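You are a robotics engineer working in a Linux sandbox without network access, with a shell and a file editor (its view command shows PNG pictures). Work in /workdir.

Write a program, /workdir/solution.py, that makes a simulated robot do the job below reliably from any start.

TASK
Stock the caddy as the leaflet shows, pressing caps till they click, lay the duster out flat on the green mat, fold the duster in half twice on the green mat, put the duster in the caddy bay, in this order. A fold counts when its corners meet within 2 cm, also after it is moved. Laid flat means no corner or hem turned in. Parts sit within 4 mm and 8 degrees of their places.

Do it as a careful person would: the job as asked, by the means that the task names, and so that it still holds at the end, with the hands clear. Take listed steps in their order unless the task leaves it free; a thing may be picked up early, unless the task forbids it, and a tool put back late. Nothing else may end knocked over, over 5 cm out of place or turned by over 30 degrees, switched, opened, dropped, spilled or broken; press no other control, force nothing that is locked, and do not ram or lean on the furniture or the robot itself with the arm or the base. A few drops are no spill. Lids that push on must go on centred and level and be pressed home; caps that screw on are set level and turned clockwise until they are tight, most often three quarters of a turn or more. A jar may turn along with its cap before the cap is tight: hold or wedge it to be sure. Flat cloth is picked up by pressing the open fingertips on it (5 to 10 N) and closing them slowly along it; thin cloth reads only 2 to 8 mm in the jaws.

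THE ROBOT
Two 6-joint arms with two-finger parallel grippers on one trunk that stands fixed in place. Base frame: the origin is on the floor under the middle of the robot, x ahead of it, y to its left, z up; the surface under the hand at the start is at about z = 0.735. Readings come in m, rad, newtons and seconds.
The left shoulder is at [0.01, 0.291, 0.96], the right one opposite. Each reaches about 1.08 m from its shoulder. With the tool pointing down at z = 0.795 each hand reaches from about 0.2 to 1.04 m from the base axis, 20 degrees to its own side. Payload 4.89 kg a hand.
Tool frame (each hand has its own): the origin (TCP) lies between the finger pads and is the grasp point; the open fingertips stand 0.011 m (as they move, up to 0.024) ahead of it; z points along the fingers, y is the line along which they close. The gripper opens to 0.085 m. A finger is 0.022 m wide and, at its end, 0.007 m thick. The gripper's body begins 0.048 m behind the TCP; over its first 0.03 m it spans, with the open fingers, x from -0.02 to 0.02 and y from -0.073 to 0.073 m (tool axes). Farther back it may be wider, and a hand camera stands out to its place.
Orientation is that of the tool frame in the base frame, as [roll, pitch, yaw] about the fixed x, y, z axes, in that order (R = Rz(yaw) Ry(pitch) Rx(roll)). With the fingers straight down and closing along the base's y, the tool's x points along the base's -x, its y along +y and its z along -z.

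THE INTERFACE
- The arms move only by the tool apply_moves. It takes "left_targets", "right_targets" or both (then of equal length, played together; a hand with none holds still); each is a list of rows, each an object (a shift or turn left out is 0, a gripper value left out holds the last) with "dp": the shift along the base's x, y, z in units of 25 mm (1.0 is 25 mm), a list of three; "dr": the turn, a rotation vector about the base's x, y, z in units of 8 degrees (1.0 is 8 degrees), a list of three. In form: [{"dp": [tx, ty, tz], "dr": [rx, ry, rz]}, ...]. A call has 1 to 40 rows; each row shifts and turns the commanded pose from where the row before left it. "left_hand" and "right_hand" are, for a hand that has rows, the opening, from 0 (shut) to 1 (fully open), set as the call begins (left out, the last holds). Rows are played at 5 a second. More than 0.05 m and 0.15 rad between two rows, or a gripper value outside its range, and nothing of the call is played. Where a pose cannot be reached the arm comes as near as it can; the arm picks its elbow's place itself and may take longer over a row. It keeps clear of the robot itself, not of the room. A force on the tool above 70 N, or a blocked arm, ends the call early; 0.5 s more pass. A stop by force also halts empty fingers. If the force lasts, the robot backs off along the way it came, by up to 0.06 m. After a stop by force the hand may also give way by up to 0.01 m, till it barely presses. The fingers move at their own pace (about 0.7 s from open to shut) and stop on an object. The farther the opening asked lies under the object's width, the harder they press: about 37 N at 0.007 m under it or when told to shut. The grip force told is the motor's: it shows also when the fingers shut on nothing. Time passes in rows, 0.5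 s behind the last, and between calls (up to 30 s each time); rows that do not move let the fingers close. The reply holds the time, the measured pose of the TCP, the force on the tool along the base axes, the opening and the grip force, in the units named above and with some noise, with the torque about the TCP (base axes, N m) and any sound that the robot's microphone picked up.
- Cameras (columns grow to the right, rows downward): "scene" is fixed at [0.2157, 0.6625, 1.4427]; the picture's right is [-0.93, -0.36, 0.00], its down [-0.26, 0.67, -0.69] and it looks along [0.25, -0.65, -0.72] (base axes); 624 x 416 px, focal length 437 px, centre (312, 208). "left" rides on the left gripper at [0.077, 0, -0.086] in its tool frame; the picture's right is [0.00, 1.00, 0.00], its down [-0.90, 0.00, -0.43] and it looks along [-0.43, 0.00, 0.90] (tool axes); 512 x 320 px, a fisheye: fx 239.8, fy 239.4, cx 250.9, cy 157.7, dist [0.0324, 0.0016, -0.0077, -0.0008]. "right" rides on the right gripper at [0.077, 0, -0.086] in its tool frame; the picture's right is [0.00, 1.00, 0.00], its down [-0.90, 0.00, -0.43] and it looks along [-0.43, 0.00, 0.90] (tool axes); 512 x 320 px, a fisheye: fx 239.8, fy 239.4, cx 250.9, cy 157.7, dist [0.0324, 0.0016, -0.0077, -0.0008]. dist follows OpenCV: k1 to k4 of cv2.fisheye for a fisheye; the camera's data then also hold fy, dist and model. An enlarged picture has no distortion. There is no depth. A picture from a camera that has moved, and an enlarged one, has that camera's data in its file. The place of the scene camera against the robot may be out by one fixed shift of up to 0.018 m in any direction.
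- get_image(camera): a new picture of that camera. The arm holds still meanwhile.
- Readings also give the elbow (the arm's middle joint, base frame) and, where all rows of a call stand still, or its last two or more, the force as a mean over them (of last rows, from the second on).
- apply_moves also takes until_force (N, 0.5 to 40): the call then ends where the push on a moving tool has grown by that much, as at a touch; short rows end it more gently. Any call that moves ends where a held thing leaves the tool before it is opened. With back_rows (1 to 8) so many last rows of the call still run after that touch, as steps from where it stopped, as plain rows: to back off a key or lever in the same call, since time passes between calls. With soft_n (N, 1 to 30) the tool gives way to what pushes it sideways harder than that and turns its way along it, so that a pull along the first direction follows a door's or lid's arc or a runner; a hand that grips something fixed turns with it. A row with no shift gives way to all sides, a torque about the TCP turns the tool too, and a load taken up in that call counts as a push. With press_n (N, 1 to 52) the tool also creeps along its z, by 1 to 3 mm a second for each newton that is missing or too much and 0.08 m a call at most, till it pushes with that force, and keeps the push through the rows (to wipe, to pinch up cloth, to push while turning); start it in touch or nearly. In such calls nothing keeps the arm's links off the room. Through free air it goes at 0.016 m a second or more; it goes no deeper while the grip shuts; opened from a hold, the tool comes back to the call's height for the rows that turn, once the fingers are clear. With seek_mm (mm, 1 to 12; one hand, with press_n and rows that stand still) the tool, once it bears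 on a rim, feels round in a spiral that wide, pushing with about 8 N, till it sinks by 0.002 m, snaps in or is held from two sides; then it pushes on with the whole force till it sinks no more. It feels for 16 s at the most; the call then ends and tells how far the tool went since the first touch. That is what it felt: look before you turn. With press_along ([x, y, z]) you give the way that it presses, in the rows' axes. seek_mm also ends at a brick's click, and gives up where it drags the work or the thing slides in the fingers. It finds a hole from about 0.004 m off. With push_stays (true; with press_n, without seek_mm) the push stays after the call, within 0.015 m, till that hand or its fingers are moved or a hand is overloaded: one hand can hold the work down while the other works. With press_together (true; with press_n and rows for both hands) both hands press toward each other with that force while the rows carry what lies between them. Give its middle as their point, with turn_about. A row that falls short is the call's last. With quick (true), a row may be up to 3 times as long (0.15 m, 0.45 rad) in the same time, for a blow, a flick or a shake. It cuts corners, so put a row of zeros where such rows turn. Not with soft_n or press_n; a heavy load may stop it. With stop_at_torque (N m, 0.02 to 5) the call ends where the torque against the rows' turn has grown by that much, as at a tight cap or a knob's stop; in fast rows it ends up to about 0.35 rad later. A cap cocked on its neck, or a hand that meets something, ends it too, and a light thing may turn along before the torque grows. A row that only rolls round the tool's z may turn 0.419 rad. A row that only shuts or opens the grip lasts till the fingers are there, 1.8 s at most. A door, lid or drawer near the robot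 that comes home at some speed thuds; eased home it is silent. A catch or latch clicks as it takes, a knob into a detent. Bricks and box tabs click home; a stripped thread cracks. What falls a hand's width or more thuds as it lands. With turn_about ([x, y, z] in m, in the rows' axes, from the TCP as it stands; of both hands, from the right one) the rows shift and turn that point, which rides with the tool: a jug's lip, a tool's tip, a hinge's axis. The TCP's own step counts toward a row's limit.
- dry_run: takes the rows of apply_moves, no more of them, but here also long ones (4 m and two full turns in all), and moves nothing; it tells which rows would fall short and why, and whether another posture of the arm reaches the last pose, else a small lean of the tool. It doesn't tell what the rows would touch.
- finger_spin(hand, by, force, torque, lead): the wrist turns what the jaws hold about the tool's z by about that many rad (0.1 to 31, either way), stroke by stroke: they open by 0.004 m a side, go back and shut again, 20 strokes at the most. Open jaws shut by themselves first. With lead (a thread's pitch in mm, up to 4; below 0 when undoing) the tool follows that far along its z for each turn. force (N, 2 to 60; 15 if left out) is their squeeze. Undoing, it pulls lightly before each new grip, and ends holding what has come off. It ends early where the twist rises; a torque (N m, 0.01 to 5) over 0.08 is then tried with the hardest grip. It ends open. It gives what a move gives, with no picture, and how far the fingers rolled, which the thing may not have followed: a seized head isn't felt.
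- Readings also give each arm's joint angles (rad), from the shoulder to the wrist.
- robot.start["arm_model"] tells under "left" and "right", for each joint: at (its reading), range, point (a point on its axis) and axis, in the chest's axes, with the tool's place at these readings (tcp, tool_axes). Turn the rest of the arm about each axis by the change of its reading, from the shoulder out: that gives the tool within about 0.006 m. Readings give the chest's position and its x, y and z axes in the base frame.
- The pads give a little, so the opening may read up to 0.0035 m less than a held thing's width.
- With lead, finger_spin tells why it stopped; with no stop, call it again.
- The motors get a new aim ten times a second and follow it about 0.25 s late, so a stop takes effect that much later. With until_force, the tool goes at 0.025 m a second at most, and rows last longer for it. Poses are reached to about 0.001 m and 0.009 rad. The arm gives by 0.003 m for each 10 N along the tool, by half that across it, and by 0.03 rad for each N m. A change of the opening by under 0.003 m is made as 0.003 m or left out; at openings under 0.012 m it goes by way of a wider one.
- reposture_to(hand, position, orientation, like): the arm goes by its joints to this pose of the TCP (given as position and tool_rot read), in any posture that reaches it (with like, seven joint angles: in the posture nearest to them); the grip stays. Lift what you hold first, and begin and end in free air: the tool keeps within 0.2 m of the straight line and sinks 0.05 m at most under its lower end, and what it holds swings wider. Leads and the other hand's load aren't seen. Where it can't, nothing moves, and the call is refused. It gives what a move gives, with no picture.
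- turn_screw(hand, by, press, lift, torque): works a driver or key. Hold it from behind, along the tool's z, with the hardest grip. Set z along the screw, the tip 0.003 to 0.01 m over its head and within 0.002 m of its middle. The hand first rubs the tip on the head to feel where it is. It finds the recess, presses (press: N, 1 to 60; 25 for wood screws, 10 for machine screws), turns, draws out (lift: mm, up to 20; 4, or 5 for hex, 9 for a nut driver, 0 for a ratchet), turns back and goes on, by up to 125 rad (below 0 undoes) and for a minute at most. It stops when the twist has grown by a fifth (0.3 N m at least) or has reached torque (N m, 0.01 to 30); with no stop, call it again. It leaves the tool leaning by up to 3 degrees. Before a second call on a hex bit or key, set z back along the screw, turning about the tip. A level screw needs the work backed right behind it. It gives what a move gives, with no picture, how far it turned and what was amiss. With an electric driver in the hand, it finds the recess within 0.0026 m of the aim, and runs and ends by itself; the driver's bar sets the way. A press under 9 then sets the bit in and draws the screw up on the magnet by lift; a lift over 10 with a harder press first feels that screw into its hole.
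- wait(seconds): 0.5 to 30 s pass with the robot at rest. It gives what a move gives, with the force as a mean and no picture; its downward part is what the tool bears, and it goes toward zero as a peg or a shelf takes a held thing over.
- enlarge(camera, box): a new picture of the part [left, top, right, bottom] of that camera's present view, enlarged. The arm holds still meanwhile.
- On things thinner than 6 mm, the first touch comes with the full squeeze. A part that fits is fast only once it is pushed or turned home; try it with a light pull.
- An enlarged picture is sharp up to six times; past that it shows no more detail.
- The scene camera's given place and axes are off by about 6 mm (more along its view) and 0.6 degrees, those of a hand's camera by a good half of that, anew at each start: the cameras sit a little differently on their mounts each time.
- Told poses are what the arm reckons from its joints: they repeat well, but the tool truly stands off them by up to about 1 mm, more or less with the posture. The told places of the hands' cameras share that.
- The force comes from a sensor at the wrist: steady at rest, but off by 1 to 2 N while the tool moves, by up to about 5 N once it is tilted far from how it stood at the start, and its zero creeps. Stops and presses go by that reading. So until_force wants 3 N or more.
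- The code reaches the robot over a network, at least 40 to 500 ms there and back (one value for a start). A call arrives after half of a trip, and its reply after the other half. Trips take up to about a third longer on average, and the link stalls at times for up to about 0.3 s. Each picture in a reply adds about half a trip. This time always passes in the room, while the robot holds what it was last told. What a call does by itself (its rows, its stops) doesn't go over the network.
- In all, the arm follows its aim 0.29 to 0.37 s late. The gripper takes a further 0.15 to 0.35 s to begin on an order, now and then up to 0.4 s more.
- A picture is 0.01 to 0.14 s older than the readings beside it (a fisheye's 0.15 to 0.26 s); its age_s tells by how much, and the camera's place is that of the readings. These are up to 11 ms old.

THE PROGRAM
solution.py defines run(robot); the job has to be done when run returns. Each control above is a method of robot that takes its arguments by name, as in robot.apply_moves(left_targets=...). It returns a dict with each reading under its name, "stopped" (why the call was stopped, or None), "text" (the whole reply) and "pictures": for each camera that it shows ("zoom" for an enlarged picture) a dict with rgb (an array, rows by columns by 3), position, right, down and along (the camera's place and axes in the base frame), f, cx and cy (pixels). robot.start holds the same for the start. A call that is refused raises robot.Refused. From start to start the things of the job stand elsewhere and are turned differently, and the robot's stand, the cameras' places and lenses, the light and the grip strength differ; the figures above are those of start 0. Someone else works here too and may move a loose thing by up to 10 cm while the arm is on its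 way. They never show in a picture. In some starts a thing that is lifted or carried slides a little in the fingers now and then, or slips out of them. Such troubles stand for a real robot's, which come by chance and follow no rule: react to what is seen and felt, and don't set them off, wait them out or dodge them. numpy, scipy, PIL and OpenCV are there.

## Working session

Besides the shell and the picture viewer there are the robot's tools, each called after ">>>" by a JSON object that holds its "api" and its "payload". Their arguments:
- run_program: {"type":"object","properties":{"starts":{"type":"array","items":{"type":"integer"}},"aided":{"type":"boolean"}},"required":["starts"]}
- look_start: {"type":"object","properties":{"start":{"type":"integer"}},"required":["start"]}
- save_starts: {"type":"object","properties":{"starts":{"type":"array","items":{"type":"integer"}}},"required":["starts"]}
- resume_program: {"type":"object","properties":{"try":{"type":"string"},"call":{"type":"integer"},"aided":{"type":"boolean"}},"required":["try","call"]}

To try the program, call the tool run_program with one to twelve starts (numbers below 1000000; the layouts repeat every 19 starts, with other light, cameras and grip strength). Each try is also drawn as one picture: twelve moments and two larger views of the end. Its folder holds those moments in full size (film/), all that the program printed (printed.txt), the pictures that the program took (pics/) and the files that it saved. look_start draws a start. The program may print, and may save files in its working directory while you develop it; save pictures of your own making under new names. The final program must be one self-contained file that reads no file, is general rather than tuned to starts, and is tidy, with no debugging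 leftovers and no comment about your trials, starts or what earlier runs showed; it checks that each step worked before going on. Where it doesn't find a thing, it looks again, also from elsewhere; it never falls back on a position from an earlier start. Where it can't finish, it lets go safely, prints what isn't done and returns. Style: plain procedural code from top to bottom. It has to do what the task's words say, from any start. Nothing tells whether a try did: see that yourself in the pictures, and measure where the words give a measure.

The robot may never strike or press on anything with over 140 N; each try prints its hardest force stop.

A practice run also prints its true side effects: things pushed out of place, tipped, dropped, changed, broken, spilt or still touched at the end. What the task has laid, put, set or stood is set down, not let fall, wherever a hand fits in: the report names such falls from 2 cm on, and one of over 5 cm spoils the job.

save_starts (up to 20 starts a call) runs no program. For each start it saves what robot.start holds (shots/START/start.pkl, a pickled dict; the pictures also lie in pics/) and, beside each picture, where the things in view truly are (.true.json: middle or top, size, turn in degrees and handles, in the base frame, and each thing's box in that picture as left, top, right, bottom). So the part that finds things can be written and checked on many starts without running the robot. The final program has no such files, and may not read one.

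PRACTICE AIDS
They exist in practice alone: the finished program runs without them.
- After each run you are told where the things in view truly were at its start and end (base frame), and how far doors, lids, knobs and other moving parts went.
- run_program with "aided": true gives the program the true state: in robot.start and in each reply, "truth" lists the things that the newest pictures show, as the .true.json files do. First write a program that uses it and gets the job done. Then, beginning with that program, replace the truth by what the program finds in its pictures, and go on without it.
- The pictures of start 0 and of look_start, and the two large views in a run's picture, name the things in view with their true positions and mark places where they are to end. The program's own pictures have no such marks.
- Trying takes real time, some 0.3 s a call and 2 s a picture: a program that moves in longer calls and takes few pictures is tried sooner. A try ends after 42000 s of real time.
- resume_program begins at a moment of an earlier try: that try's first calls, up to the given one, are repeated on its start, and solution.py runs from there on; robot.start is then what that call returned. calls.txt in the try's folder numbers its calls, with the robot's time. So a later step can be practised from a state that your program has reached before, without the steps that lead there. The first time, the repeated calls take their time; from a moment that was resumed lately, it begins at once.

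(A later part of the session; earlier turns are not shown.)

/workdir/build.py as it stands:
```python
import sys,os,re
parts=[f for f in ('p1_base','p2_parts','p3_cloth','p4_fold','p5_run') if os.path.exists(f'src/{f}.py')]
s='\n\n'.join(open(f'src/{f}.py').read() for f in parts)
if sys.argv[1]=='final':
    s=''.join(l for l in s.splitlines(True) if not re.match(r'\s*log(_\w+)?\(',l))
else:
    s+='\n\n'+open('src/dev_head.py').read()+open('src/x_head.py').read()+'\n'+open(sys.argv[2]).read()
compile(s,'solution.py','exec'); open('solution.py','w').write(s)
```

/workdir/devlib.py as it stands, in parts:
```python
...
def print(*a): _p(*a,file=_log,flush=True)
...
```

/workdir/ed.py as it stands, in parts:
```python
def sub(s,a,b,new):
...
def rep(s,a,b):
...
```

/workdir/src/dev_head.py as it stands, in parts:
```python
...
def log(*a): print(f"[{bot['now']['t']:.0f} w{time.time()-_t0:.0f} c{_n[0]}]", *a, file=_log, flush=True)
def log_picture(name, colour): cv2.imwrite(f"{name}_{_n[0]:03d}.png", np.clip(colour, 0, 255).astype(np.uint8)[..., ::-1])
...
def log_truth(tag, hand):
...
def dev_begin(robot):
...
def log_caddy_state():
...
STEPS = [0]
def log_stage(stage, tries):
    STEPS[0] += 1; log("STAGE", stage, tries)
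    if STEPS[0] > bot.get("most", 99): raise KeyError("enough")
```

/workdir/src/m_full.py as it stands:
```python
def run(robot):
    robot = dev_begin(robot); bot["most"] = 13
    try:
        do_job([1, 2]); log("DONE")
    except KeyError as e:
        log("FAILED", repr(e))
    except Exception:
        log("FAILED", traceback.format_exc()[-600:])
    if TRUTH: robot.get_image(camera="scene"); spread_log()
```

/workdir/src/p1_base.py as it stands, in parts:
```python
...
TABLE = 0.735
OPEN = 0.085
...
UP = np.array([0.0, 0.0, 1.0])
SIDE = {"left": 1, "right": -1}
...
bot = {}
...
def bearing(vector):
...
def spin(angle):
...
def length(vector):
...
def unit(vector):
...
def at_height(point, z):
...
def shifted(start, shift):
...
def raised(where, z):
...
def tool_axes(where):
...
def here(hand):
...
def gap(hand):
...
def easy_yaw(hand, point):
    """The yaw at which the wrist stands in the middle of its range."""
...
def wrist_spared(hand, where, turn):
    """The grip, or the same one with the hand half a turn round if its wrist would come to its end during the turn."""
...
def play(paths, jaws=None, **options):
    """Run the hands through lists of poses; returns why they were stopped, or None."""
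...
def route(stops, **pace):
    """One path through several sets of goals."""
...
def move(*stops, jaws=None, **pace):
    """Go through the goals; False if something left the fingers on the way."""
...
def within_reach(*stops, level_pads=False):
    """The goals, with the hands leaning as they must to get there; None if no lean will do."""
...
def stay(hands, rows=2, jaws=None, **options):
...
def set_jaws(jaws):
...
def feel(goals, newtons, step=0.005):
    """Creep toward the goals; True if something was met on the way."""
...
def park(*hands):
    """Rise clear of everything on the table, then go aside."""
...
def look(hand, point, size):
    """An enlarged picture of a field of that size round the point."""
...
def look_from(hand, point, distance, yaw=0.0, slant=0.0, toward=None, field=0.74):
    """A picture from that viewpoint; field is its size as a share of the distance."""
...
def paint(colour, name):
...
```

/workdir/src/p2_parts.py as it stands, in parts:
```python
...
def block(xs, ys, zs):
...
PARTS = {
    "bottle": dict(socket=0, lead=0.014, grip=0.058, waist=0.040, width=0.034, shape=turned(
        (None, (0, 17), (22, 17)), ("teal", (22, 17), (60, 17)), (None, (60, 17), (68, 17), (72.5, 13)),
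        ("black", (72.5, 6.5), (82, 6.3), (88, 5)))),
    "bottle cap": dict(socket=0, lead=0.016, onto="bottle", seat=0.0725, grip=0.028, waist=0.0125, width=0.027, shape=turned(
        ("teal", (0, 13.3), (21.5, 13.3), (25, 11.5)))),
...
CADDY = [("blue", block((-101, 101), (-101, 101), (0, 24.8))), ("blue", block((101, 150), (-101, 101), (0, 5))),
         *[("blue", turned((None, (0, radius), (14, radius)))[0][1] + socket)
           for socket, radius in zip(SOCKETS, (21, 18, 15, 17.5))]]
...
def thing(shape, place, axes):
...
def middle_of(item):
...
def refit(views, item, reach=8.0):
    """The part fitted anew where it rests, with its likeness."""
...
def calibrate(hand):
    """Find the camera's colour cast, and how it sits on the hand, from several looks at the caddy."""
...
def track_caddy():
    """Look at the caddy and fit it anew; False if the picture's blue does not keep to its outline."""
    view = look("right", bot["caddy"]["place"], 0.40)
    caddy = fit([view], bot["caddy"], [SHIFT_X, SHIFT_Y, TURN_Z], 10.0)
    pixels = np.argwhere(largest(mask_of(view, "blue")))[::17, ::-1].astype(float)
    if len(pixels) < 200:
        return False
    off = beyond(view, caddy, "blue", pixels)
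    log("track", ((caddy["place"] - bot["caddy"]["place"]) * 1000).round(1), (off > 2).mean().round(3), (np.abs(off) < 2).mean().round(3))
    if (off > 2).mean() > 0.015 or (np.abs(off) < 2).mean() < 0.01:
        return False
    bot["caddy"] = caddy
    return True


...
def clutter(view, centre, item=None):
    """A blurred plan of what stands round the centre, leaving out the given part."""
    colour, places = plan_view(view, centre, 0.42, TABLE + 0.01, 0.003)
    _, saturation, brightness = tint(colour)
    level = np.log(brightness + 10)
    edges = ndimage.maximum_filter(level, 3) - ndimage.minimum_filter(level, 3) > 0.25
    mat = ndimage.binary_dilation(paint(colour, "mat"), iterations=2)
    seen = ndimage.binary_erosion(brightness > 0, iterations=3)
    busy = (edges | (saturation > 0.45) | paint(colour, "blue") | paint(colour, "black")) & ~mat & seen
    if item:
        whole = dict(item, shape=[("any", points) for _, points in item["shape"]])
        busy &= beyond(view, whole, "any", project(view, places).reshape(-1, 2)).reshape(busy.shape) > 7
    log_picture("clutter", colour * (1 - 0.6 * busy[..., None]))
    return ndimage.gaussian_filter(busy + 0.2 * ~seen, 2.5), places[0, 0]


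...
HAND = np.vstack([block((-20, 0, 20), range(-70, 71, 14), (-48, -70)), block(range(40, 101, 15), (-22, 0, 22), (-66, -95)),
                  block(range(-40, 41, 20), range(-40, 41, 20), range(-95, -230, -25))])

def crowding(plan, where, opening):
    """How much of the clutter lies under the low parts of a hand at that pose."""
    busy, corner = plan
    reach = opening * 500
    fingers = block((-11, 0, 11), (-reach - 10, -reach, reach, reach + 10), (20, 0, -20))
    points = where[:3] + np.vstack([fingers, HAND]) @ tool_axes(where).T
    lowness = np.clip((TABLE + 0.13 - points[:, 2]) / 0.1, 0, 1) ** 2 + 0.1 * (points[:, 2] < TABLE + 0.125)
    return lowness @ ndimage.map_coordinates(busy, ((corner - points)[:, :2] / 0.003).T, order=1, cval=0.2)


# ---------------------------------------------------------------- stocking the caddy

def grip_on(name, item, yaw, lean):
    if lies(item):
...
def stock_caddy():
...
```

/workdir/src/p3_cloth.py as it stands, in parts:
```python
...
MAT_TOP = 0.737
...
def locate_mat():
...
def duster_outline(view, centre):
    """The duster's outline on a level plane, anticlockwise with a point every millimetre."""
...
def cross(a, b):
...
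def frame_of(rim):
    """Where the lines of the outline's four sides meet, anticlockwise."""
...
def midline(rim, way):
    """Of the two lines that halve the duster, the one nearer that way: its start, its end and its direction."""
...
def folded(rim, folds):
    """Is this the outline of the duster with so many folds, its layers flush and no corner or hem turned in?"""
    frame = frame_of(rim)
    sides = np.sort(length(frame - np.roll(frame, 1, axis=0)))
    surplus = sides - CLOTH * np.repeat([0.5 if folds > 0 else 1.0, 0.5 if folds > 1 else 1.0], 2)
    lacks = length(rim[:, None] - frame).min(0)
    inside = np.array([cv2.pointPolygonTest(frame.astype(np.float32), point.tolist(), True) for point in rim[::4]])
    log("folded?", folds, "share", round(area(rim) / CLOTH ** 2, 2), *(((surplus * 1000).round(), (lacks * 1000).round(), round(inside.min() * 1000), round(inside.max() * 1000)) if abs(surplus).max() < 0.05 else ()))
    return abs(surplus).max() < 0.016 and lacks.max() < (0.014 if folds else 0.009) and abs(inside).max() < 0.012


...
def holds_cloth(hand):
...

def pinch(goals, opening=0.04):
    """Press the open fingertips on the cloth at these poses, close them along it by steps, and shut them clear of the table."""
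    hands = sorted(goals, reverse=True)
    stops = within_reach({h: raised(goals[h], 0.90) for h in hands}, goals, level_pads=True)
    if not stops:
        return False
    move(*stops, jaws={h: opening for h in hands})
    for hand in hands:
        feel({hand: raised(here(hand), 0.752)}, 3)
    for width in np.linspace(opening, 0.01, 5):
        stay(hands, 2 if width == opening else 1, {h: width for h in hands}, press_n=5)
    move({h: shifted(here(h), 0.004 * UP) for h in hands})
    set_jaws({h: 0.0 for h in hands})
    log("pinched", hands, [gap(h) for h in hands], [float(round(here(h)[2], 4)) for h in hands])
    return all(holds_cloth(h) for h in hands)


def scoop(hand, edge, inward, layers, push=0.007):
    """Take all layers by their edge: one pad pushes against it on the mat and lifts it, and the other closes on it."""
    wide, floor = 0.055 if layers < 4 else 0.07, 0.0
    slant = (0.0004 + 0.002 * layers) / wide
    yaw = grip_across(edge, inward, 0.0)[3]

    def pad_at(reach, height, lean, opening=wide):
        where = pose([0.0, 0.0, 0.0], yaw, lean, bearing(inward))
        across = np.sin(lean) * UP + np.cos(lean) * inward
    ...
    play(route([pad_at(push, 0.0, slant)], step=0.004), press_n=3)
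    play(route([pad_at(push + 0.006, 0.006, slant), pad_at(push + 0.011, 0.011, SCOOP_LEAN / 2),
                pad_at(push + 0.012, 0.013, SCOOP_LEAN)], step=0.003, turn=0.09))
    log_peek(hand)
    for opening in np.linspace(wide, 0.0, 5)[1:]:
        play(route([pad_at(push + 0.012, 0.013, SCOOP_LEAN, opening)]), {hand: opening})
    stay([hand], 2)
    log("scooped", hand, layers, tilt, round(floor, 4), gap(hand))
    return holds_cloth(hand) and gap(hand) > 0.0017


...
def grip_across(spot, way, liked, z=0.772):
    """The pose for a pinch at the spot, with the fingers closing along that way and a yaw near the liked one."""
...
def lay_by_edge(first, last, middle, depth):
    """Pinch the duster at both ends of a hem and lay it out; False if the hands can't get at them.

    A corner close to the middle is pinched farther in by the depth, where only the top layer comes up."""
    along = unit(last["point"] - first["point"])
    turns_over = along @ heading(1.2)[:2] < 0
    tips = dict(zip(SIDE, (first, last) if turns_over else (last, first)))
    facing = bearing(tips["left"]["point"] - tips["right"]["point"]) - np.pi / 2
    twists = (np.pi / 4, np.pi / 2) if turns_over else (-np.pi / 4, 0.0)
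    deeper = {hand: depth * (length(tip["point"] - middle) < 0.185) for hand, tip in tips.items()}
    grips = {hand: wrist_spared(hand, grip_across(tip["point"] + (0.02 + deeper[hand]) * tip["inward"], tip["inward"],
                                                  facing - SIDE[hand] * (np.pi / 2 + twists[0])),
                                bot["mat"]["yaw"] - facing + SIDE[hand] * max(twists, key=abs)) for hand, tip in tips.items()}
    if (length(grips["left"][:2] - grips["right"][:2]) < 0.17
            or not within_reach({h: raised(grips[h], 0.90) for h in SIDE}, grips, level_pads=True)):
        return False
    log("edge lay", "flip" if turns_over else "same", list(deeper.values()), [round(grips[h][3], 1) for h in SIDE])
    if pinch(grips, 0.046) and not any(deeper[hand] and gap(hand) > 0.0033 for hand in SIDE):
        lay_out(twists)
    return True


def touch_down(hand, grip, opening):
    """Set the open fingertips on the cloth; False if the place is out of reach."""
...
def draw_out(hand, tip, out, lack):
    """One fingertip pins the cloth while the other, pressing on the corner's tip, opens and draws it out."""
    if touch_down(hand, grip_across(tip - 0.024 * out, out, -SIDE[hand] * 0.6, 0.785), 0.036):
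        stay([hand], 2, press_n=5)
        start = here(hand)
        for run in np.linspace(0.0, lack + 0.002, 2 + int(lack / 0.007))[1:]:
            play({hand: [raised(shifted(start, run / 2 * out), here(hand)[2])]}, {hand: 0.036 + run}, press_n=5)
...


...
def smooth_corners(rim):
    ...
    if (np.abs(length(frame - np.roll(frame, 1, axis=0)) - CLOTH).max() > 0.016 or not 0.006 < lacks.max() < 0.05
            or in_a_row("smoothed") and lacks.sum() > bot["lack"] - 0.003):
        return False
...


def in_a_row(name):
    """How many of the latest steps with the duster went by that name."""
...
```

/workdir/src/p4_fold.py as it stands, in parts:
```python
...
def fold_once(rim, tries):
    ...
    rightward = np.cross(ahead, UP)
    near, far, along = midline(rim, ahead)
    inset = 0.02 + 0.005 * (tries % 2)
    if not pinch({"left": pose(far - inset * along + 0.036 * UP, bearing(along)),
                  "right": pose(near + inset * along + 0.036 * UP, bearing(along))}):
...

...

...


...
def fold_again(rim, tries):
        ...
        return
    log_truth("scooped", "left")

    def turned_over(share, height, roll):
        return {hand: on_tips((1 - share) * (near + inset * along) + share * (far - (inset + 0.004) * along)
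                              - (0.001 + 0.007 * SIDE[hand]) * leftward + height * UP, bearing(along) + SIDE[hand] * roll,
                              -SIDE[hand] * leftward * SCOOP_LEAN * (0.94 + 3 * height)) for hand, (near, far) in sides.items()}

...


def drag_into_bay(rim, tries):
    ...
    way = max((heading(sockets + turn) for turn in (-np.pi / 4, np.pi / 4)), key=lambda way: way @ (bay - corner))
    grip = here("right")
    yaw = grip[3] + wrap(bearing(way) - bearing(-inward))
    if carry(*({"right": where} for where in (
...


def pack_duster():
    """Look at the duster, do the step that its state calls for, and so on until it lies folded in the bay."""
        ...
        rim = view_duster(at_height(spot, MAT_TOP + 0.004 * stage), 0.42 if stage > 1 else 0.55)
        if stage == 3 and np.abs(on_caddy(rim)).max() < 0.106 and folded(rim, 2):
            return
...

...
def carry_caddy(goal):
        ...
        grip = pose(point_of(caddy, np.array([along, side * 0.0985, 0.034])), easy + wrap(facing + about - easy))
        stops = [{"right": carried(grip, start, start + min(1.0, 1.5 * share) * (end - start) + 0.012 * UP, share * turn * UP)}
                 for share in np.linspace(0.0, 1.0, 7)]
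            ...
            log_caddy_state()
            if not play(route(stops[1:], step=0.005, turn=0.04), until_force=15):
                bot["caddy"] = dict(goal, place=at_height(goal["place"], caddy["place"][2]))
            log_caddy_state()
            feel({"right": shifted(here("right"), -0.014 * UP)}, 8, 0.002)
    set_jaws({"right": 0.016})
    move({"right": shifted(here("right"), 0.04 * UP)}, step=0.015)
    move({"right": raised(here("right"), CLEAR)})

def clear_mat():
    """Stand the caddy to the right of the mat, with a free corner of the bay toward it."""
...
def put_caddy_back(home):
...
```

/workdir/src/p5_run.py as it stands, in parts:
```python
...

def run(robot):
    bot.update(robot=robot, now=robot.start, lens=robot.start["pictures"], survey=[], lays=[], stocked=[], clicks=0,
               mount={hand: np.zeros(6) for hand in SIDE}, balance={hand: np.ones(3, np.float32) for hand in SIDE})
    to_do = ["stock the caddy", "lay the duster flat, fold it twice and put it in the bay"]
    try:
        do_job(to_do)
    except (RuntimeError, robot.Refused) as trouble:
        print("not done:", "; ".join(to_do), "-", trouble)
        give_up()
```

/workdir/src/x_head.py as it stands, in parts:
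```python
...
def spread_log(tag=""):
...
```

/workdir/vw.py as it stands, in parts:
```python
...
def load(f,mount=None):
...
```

View /workdir/v/b.png

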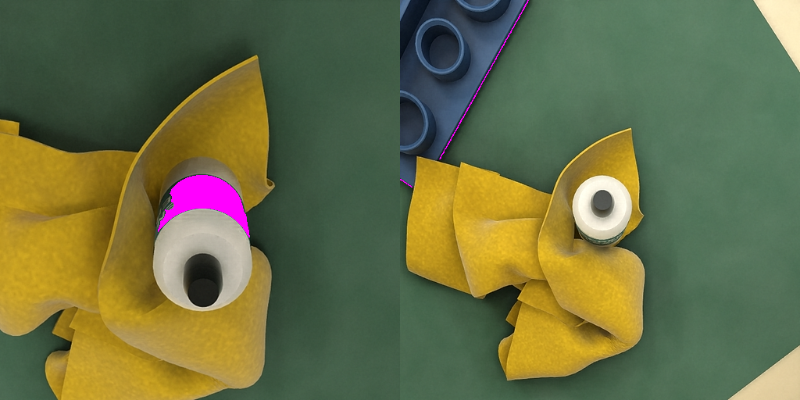

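```bash
cd /workdir && python3 - <<'E'
import glob,re,collections,numpy as np
D=collections.defaultdict(list)
for f in glob.glob('runs/05[46]_*/log.txt')+glob.glob('runs/018*/log.txt'):
    name=None
    for l in open(f):
        m=re.search(r'\] hover ([a-z ]+) [0-9]',l)
        if m: name=m[1]
        m=re.search(r'gripped ([0-9.]+) ([0-9.]+)',l)
        if m: D[name].append((round(float(m[1])*1000,1),round(float(m[2]))))
for k,v in D.items(): print(k,sorted(v))
E
```

```text
bottle [(32.4, 21), (32.4, 25), (32.4, 30), (32.5, 16), (32.5, 25), (32.5, 27), (32.5, 28), (32.7, 21), (32.7, 28), (32.7, 28), (32.7, 28), (32.8, 19), (32.8, 21), (32.8, 28), (32.8, 28), (32.9, 27), (33.2, 21), (33.3, 18), (33.8, 25)]
bottle cap [(26.3, 18), (26.4, 25), (26.4, 26), (26.4, 28), (26.5, 22), (26.5, 28), (26.5, 29), (26.7, 23), (26.7, 36), (26.7, 36), (26.7, 36), (26.8, 36), (26.8, 36), (26.9, 24), (26.9, 24), (26.9, 24), (26.9, 32), (26.9, 35), (26.9, 44)]
tube [(27.5, 21), (27.5, 28), (27.6, 28), (27.6, 28), (27.6, 36), (27.6, 36), (27.6, 36), (27.6, 36), (27.6, 36), (27.7, 20), (27.7, 21), (27.7, 31), (28.0, 26), (28.0, 28), (28.0, 44), (28.1, 25), (28.1, 25), (28.1, 37)]
tube cap [(30.3, 36), (30.4, 24), (30.4, 24), (30.4, 28), (30.4, 32), (30.4, 33), (30.4, 44), (30.5, 19), (30.7, 23), (30.7, 25), (30.8, 22), (30.8, 26), (30.8, 31), (30.8, 31), (30.8, 35), (30.9, 36)]
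brush [(20.3, 26), (20.4, 26), (20.6, 36), (20.6, 45), (20.7, 17), (20.7, 21), (20.7, 25), (20.7, 29), (20.7, 32), (20.7, 36), (20.7, 37), (20.8, 21), (20.8, 31), (20.8, 36), (20.8, 37)]
brush cap [(26.4, 19), (26.4, 19), (26.7, 26), (26.9, 19), (26.9, 31), (27.2, 19), (27.2, 21), (27.3, 21), (27.3, 25), (27.3, 32), (27.3, 36), (27.3, 36), (27.3, 44), (27.3, 44), (27.5, 21), (27.5, 22), (27.5, 25), (27.5, 28), (27.5, 28), (27.6, 28), (27.6, 28), (27.6, 28), (27.6, 29), (27.6, 29), (27.6, 31), (27.6, 32), (27.6, 36), (27.6, 36), (27.6, 36), (27.6, 37), (27.7, 19), (27.7, 21), (27.7, 22), (27.7, 31)]
blower [(36.3, 11), (36.9, 10), (36.9, 11), (37.1, 9), (37.1, 11), (37.1, 11), (37.1, 15), (37.2, 9), (37.2, 9), (37.2, 12), (37.5, 10), (37.5, 12), (37.6, 12), (38.0, 10), (38.5, 10)]
```

```bash
cd /workdir && cat ed.py && for p in 2_parts 3_cloth 4_fold; do cp src/p$p.py old/p${p%_*}_056.py; done && python3 - <<'E'
from ed import *
s=open('src/p2_parts.py').read()
s=rep(s,'''look("right", bot["caddy"]["place"], 0.40)''','''look("right", bot["caddy"]["place"], 0.35)''')
s=rep(s,'''(np.abs(off) < 2).mean().round(3))''','''(np.abs(off) < 4).mean().round(3))''')
s=rep(s,'''or (np.abs(off) < 2).mean() < 0.01:''','''or (np.abs(off) < 4).mean() < 0.01:''')
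s=rep(s,'''    """A blurred plan of what stands round the centre, leaving out the given part."""''','''    """Blurred plans of what stands round the centre, leaving out the given part, and of the duster."""''')
s=rep(s,'''    return ndimage.gaussian_filter(busy + 0.2 * ~seen, 2.5), places[0, 0]''','''    return ndimage.gaussian_filter(busy + 0.2 * ~seen, 2.5), ndimage.gaussian_filter(1.0 * paint(colour, "yellow"), 1.0), places[0, 0]''')
s=sub(s,'def crowding(','''# ---------------------------------------------------------------- stocking the caddy''','''def crowding(plan, where, opening):
    """How much of the clutter lies under the low parts of a hand at that pose, and how much cloth between its pads."""
    busy, cloth, corner = plan
    reach = opening * 500
    fingers = block((-11, 0, 11), (-reach - 10, -reach, reach, reach + 10), (20, 0, -20))
    points, between = (where[:3] + own @ tool_axes(where).T
                       for own in (np.vstack([fingers, HAND]), block([0], np.linspace(-reach, reach, 31), [0])))
    lowness = np.clip((TABLE + 0.13 - points[:, 2]) / 0.1, 0, 1) ** 2 + 0.1 * (points[:, 2] < TABLE + 0.125)
    return (lowness @ ndimage.map_coordinates(busy, ((corner - points)[:, :2] / 0.003).T, order=1, cval=0.2)
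            + 3 * ndimage.map_coordinates(cloth, ((corner - between)[:, :2] / 0.003).T, order=1).sum())


''')
open('src/p2_parts.py','w').write(s)
E
grep -n "stocking the caddy" -B6 -A3 src/p2_parts.py; python3 build.py dev src/m_full.py; python3 - <<'E'
import numpy as np,cv2
from vw import *
S.log_picture=lambda *a:None
v=load('runs/056_start23/views/070.pkl'); t=v['truth']['cleaner bottle']
S.bot['caddy']=S.thing(S.CADDY,[0.44,-0.06,0.736],np.eye(3))
item=S.thing(S.PARTS['bottle']['shape'],[*t['centre'][:2],0.735],np.eye(3)); item=S.refit([v],item)
plan=S.clutter(v,S.middle_of(item),item); easy=S.easy_yaw('right',item['place'])
p0=(plan[0],plan[1]*0,plan[2])
for turn in np.arange(-2.2,2.21,0.2):
    g=S.grip_on('bottle',item,easy+turn,0); print(round(easy+turn,1), round(S.crowding(p0,g,0.06),1), round(S.crowding(plan,g,0.06),1),end=' | ')
E
```

```text
def sub(s,a,b,new):
    i=s.index(a); j=s.index(b,i) if b else len(s); return s[:i]+new+s[j:]
def rep(s,a,b):
    assert s.count(a)==1,(a,s.count(a)); return s.replace(a,b)
329-                       for own in (np.vstack([fingers, HAND]), block([0], np.linspace(-reach, reach, 31), [0])))
330-    lowness = np.clip((TABLE + 0.13 - points[:, 2]) / 0.1, 0, 1) ** 2 + 0.1 * (points[:, 2] < TABLE + 0.125)
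331-    return (lowness @ ndimage.map_coordinates(busy, ((corner - points)[:, :2] / 0.003).T, order=1, cval=0.2)
332-            + 3 * ndimage.map_coordinates(cloth, ((corner - between)[:, :2] / 0.003).T, order=1).sum())
333-
334-
335:# ---------------------------------------------------------------- stocking the caddy
336-
337-def grip_on(name, item, yaw, lean):
338-    if lies(item):
-2.1 13.7 25.8 | -1.9 14.3 23.7 | -1.7 14.4 21.1 | -1.5 14.2 26.5 | -1.3 13.7 29.5 | -1.1 13.0 28.7 | -0.9 12.7 28.7 | -0.7 12.7 29.3 | -0.5 12.7 29.9 | -0.3 12.6 29.9 | -0.1 12.5 29.4 | 0.1 12.3 27.5 | 0.3 12.1 24.3 | 0.5 12.0 20.5 | 0.7 12.2 19.9 | 0.9 12.5 24.2 | 1.1 13.1 24.8 | 1.3 13.2 21.3 | 1.5 13.0 20.4 | 1.7 12.6 26.5 | 1.9 12.0 27.9 | 2.1 11.3 27.0 | 2.3 11.1 27.4 | 
```

```bash
cd /workdir && python3 - <<'E'
from ed import *
s=open('src/p3_cloth.py').read()
s=sub(s,'def pinch(','def scoop(','''def pinch(goals, opening=0.04, slack=0.0):
    """Press the open fingertips on the cloth at these poses, close them along it by steps, and shut them clear of the table.

    Two hands first slide toward each other by the slack, so that they don't pull the cloth from one another."""
    hands = sorted(goals, reverse=True)
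    stops = within_reach({h: raised(goals[h], 0.90) for h in hands}, goals, level_pads=True)
    if not stops:
        return False
    move(*stops, jaws={h: opening for h in hands})
    log_lever(hands, True)
    for hand in hands:
        feel({hand: raised(here(hand), 0.752)}, 3)
    stay(hands, 2, press_n=5)
    log_lever(hands, False)
    if slack:
        apart = unit(at_height(goals["left"] - goals["right"], 0.0))
        play(route([{h: shifted(here(h), -SIDE[h] * slack * apart) for h in hands}], step=0.005), press_n=5)
    for width in np.linspace(opening, 0.01, 5)[1:]:
        stay(hands, 1, {h: width for h in hands}, press_n=5)
    move({h: shifted(here(h), 0.004 * UP) for h in hands})
    set_jaws({h: 0.0 for h in hands})
    log("pinched", hands, [gap(h) for h in hands], [float(round(here(h)[2], 4)) for h in hands])
    return all(holds_cloth(h) for h in hands)


''')
s=rep(s,'''    return holds_cloth(hand) and gap(hand) > 0.0017''','''    return 0.0018 < gap(hand) < 0.0025 * layers''')
s=rep(s,'''    return abs(surplus).max() < 0.016 and lacks.max() < (0.014 if folds else 0.009) and abs(inside).max() < 0.012''',
'''    most = 0.014 if folds else 0.0125 if in_a_row("smoothed") > 1 else 0.009
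    return abs(surplus).max() < 0.016 and lacks.max() < most and abs(inside).max() < 0.012''')
s=rep(s,'''    A corner close to the middle is pinched farther in by the depth, where only the top layer comes up."""''',
'''    With a depth it is pinched farther in, a corner close to the middle by that much, so that only the top layer comes up."""''')
s=rep(s,'''(0.02 + deeper[hand]) * tip["inward"]''','''(0.02 + max(deeper[hand], slack)) * tip["inward"]''')
s=rep(s,'''    grips = {hand: wrist_spared(''','''    slack = 0.012 if depth else 0.0
    grips = {hand: wrist_spared(''')
s=rep(s,'pinch(grips, 0.046)','pinch(grips, 0.046, slack)')
s=rep(s,'''    if touch_down(hand, grip_across(tip - 0.024 * out, out,''','''    inset = 0.024 + 0.005 * (in_a_row("smoothed") % 2)
    if touch_down(hand, grip_across(tip - inset * out, out,''')
s=rep(s,'''or in_a_row("smoothed") and lacks.sum()''','''or in_a_row("smoothed") > 1 and lacks.sum()''')
open('src/p3_cloth.py','w').write(s)

s=open('src/p4_fold.py').read()
s=rep(s,'''    near, far, along = midline(rim, ahead)
''','''    near, far, along = midline(rim, ahead)
    bot["open"] = -rightward
''')
s=rep(s,'''    log_truth("scooped", "left")
''','''    log_truth("scooped", "left")
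    bot["open"] = unit(along + leftward)
''')
s=rep(s,'''(0.001 + 0.007 * SIDE[hand]) * leftward''','''(0.001 + (0.006 + 0.05 * height) * SIDE[hand]) * leftward''')
s=rep(s,'''    grip = here("right")
    yaw = grip[3]''','''    grip, bot["open"] = here("right"), -way
    yaw = grip[3]''')
s=rep(s,'def pack_duster():','''def corner_height(rim):
    """How high the loose corners of the folded duster stand, from how far they loom beyond their places in a slanting view."""
    middle, way = at_height(rim.mean(0), MAT_TOP), bearing(bot["open"])
    park("left")
    set_jaws({"right": OPEN})
    view = look_from("right", middle, 0.45, way, 0.9, field=0.85)
    loom, eye = duster_outline(view, middle), view["origin"]
    heights = []
    for corner in frame_of(rim):
        if loom is not None and (corner - middle[:2]) @ bot["open"][:2] > 0.04:
            sight = unit(corner - eye[:2])
            near, far = (((points - eye[:2]) @ sight * (np.abs(cross(sight, points - corner)) < 0.02)).max() for points in (rim, loom))
            heights.append((eye[2] - MAT_TOP) * (1 - near / far))
    log("heights", np.round(np.array(heights) * 1000))
    return max(heights, default=1.0)


def pack_duster():''')
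s=rep(s,'''        if stage == 3 and np.abs''','''        log_sides(rim, stage)
        if stage == 3 and np.abs''')
s=rep(s,'''+ 0.012 * UP, share * turn * UP)}''','''+ 0.021 * UP, share * turn * UP)}''')
s=rep(s,'''            if not play(route(stops[1:], step=0.005, turn=0.04), until_force=15):
                bot["caddy"] = dict(goal, place=at_height(goal["place"], caddy["place"][2]))
            log_caddy_state()
            feel({"right": shifted(here("right"), -0.014 * UP)}, 8, 0.002)
''','''            play(route(stops[1:], step=0.005, turn=0.04), until_force=15)
            log_caddy_state()
            feel({"right": raised(here("right"), grip[2] - 0.002)}, 8, 0.002)
            swung = here("right")[3] - grip[3]
            place = here("right")[:3] + spin(swung) @ (caddy["place"] - grip[:3])
            bot["caddy"] = thing(CADDY, at_height(place, caddy["place"][2]), spin(facing + swung))
''')
open('src/p4_fold.py','w').write(s)

s=open('src/dev_head.py').read()
s+='''LEV = {}
def log_lever(hands, zero):
    out = []
    for h in hands:
        w = np.array([*bot["now"][h + "_force"], *bot["now"][h + "_wrist_torque"]])
        if zero: LEV[h] = w
        else:
            w = w - LEV[h]; ax = tool_axes(here(h)); out.append((h[0], round(w[2], 1), round(1000 * (w[3:] @ ax[:, 0]) / max(w[2], 1)), round(1000 * (here(h)[2] - 0.7594), 1), round(length(here(h)[4:]), 1)))
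    if out: log("lever", out)
def log_sides(rim, stage):
    if stage and "open" in bot and folded(rim, min(stage, 2)):
        corner_height(rim)
        if stage < 3:
            park("right"); mid = rim.mean(0)
            for c in frame_of(rim):
                if (c - mid) @ bot["open"][:2] > 0.04:
                    v = look_from("left", at_height(c + 0.1 * (mid - c), 0.745), 0.42, -1.57, 0.9, field=0.28); log_picture("side", v["rgb"])
'''
s=rep(s,'''if STEPS[0] > bot.get("most", 99): raise''','''if STEPS[0] > bot.get("most", 99) or stage == 0 and time.time() - _t0 > 60 * bot.get("minutes", 999): raise''')
open('src/dev_head.py','w').write(s)
open('src/m_loop.py','w').write('''def run(robot):
    robot = dev_begin(robot); bot["minutes"] = 115; home = None
    try:
        park("left", "right"); calibrate("left"); locate_mat(); park("left"); calibrate("right")
        stock_caddy(); home = bot["caddy"]; clear_mat()
        while True:
            pack_duster(); log("DONE"); spread_log()
    except KeyError as e:
        log("ENOUGH", repr(e))
    except Exception:
        log("FAILED", traceback.format_exc()[-600:])
    if home: park("left"); put_caddy_back(home); log("HOME", (bot["caddy"]["place"] - home["place"]).round(3)); park("left", "right")
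''')
E
python3 build.py dev src/m_loop.py && python3 -c "import solution" && nproc
```

```text
2
```

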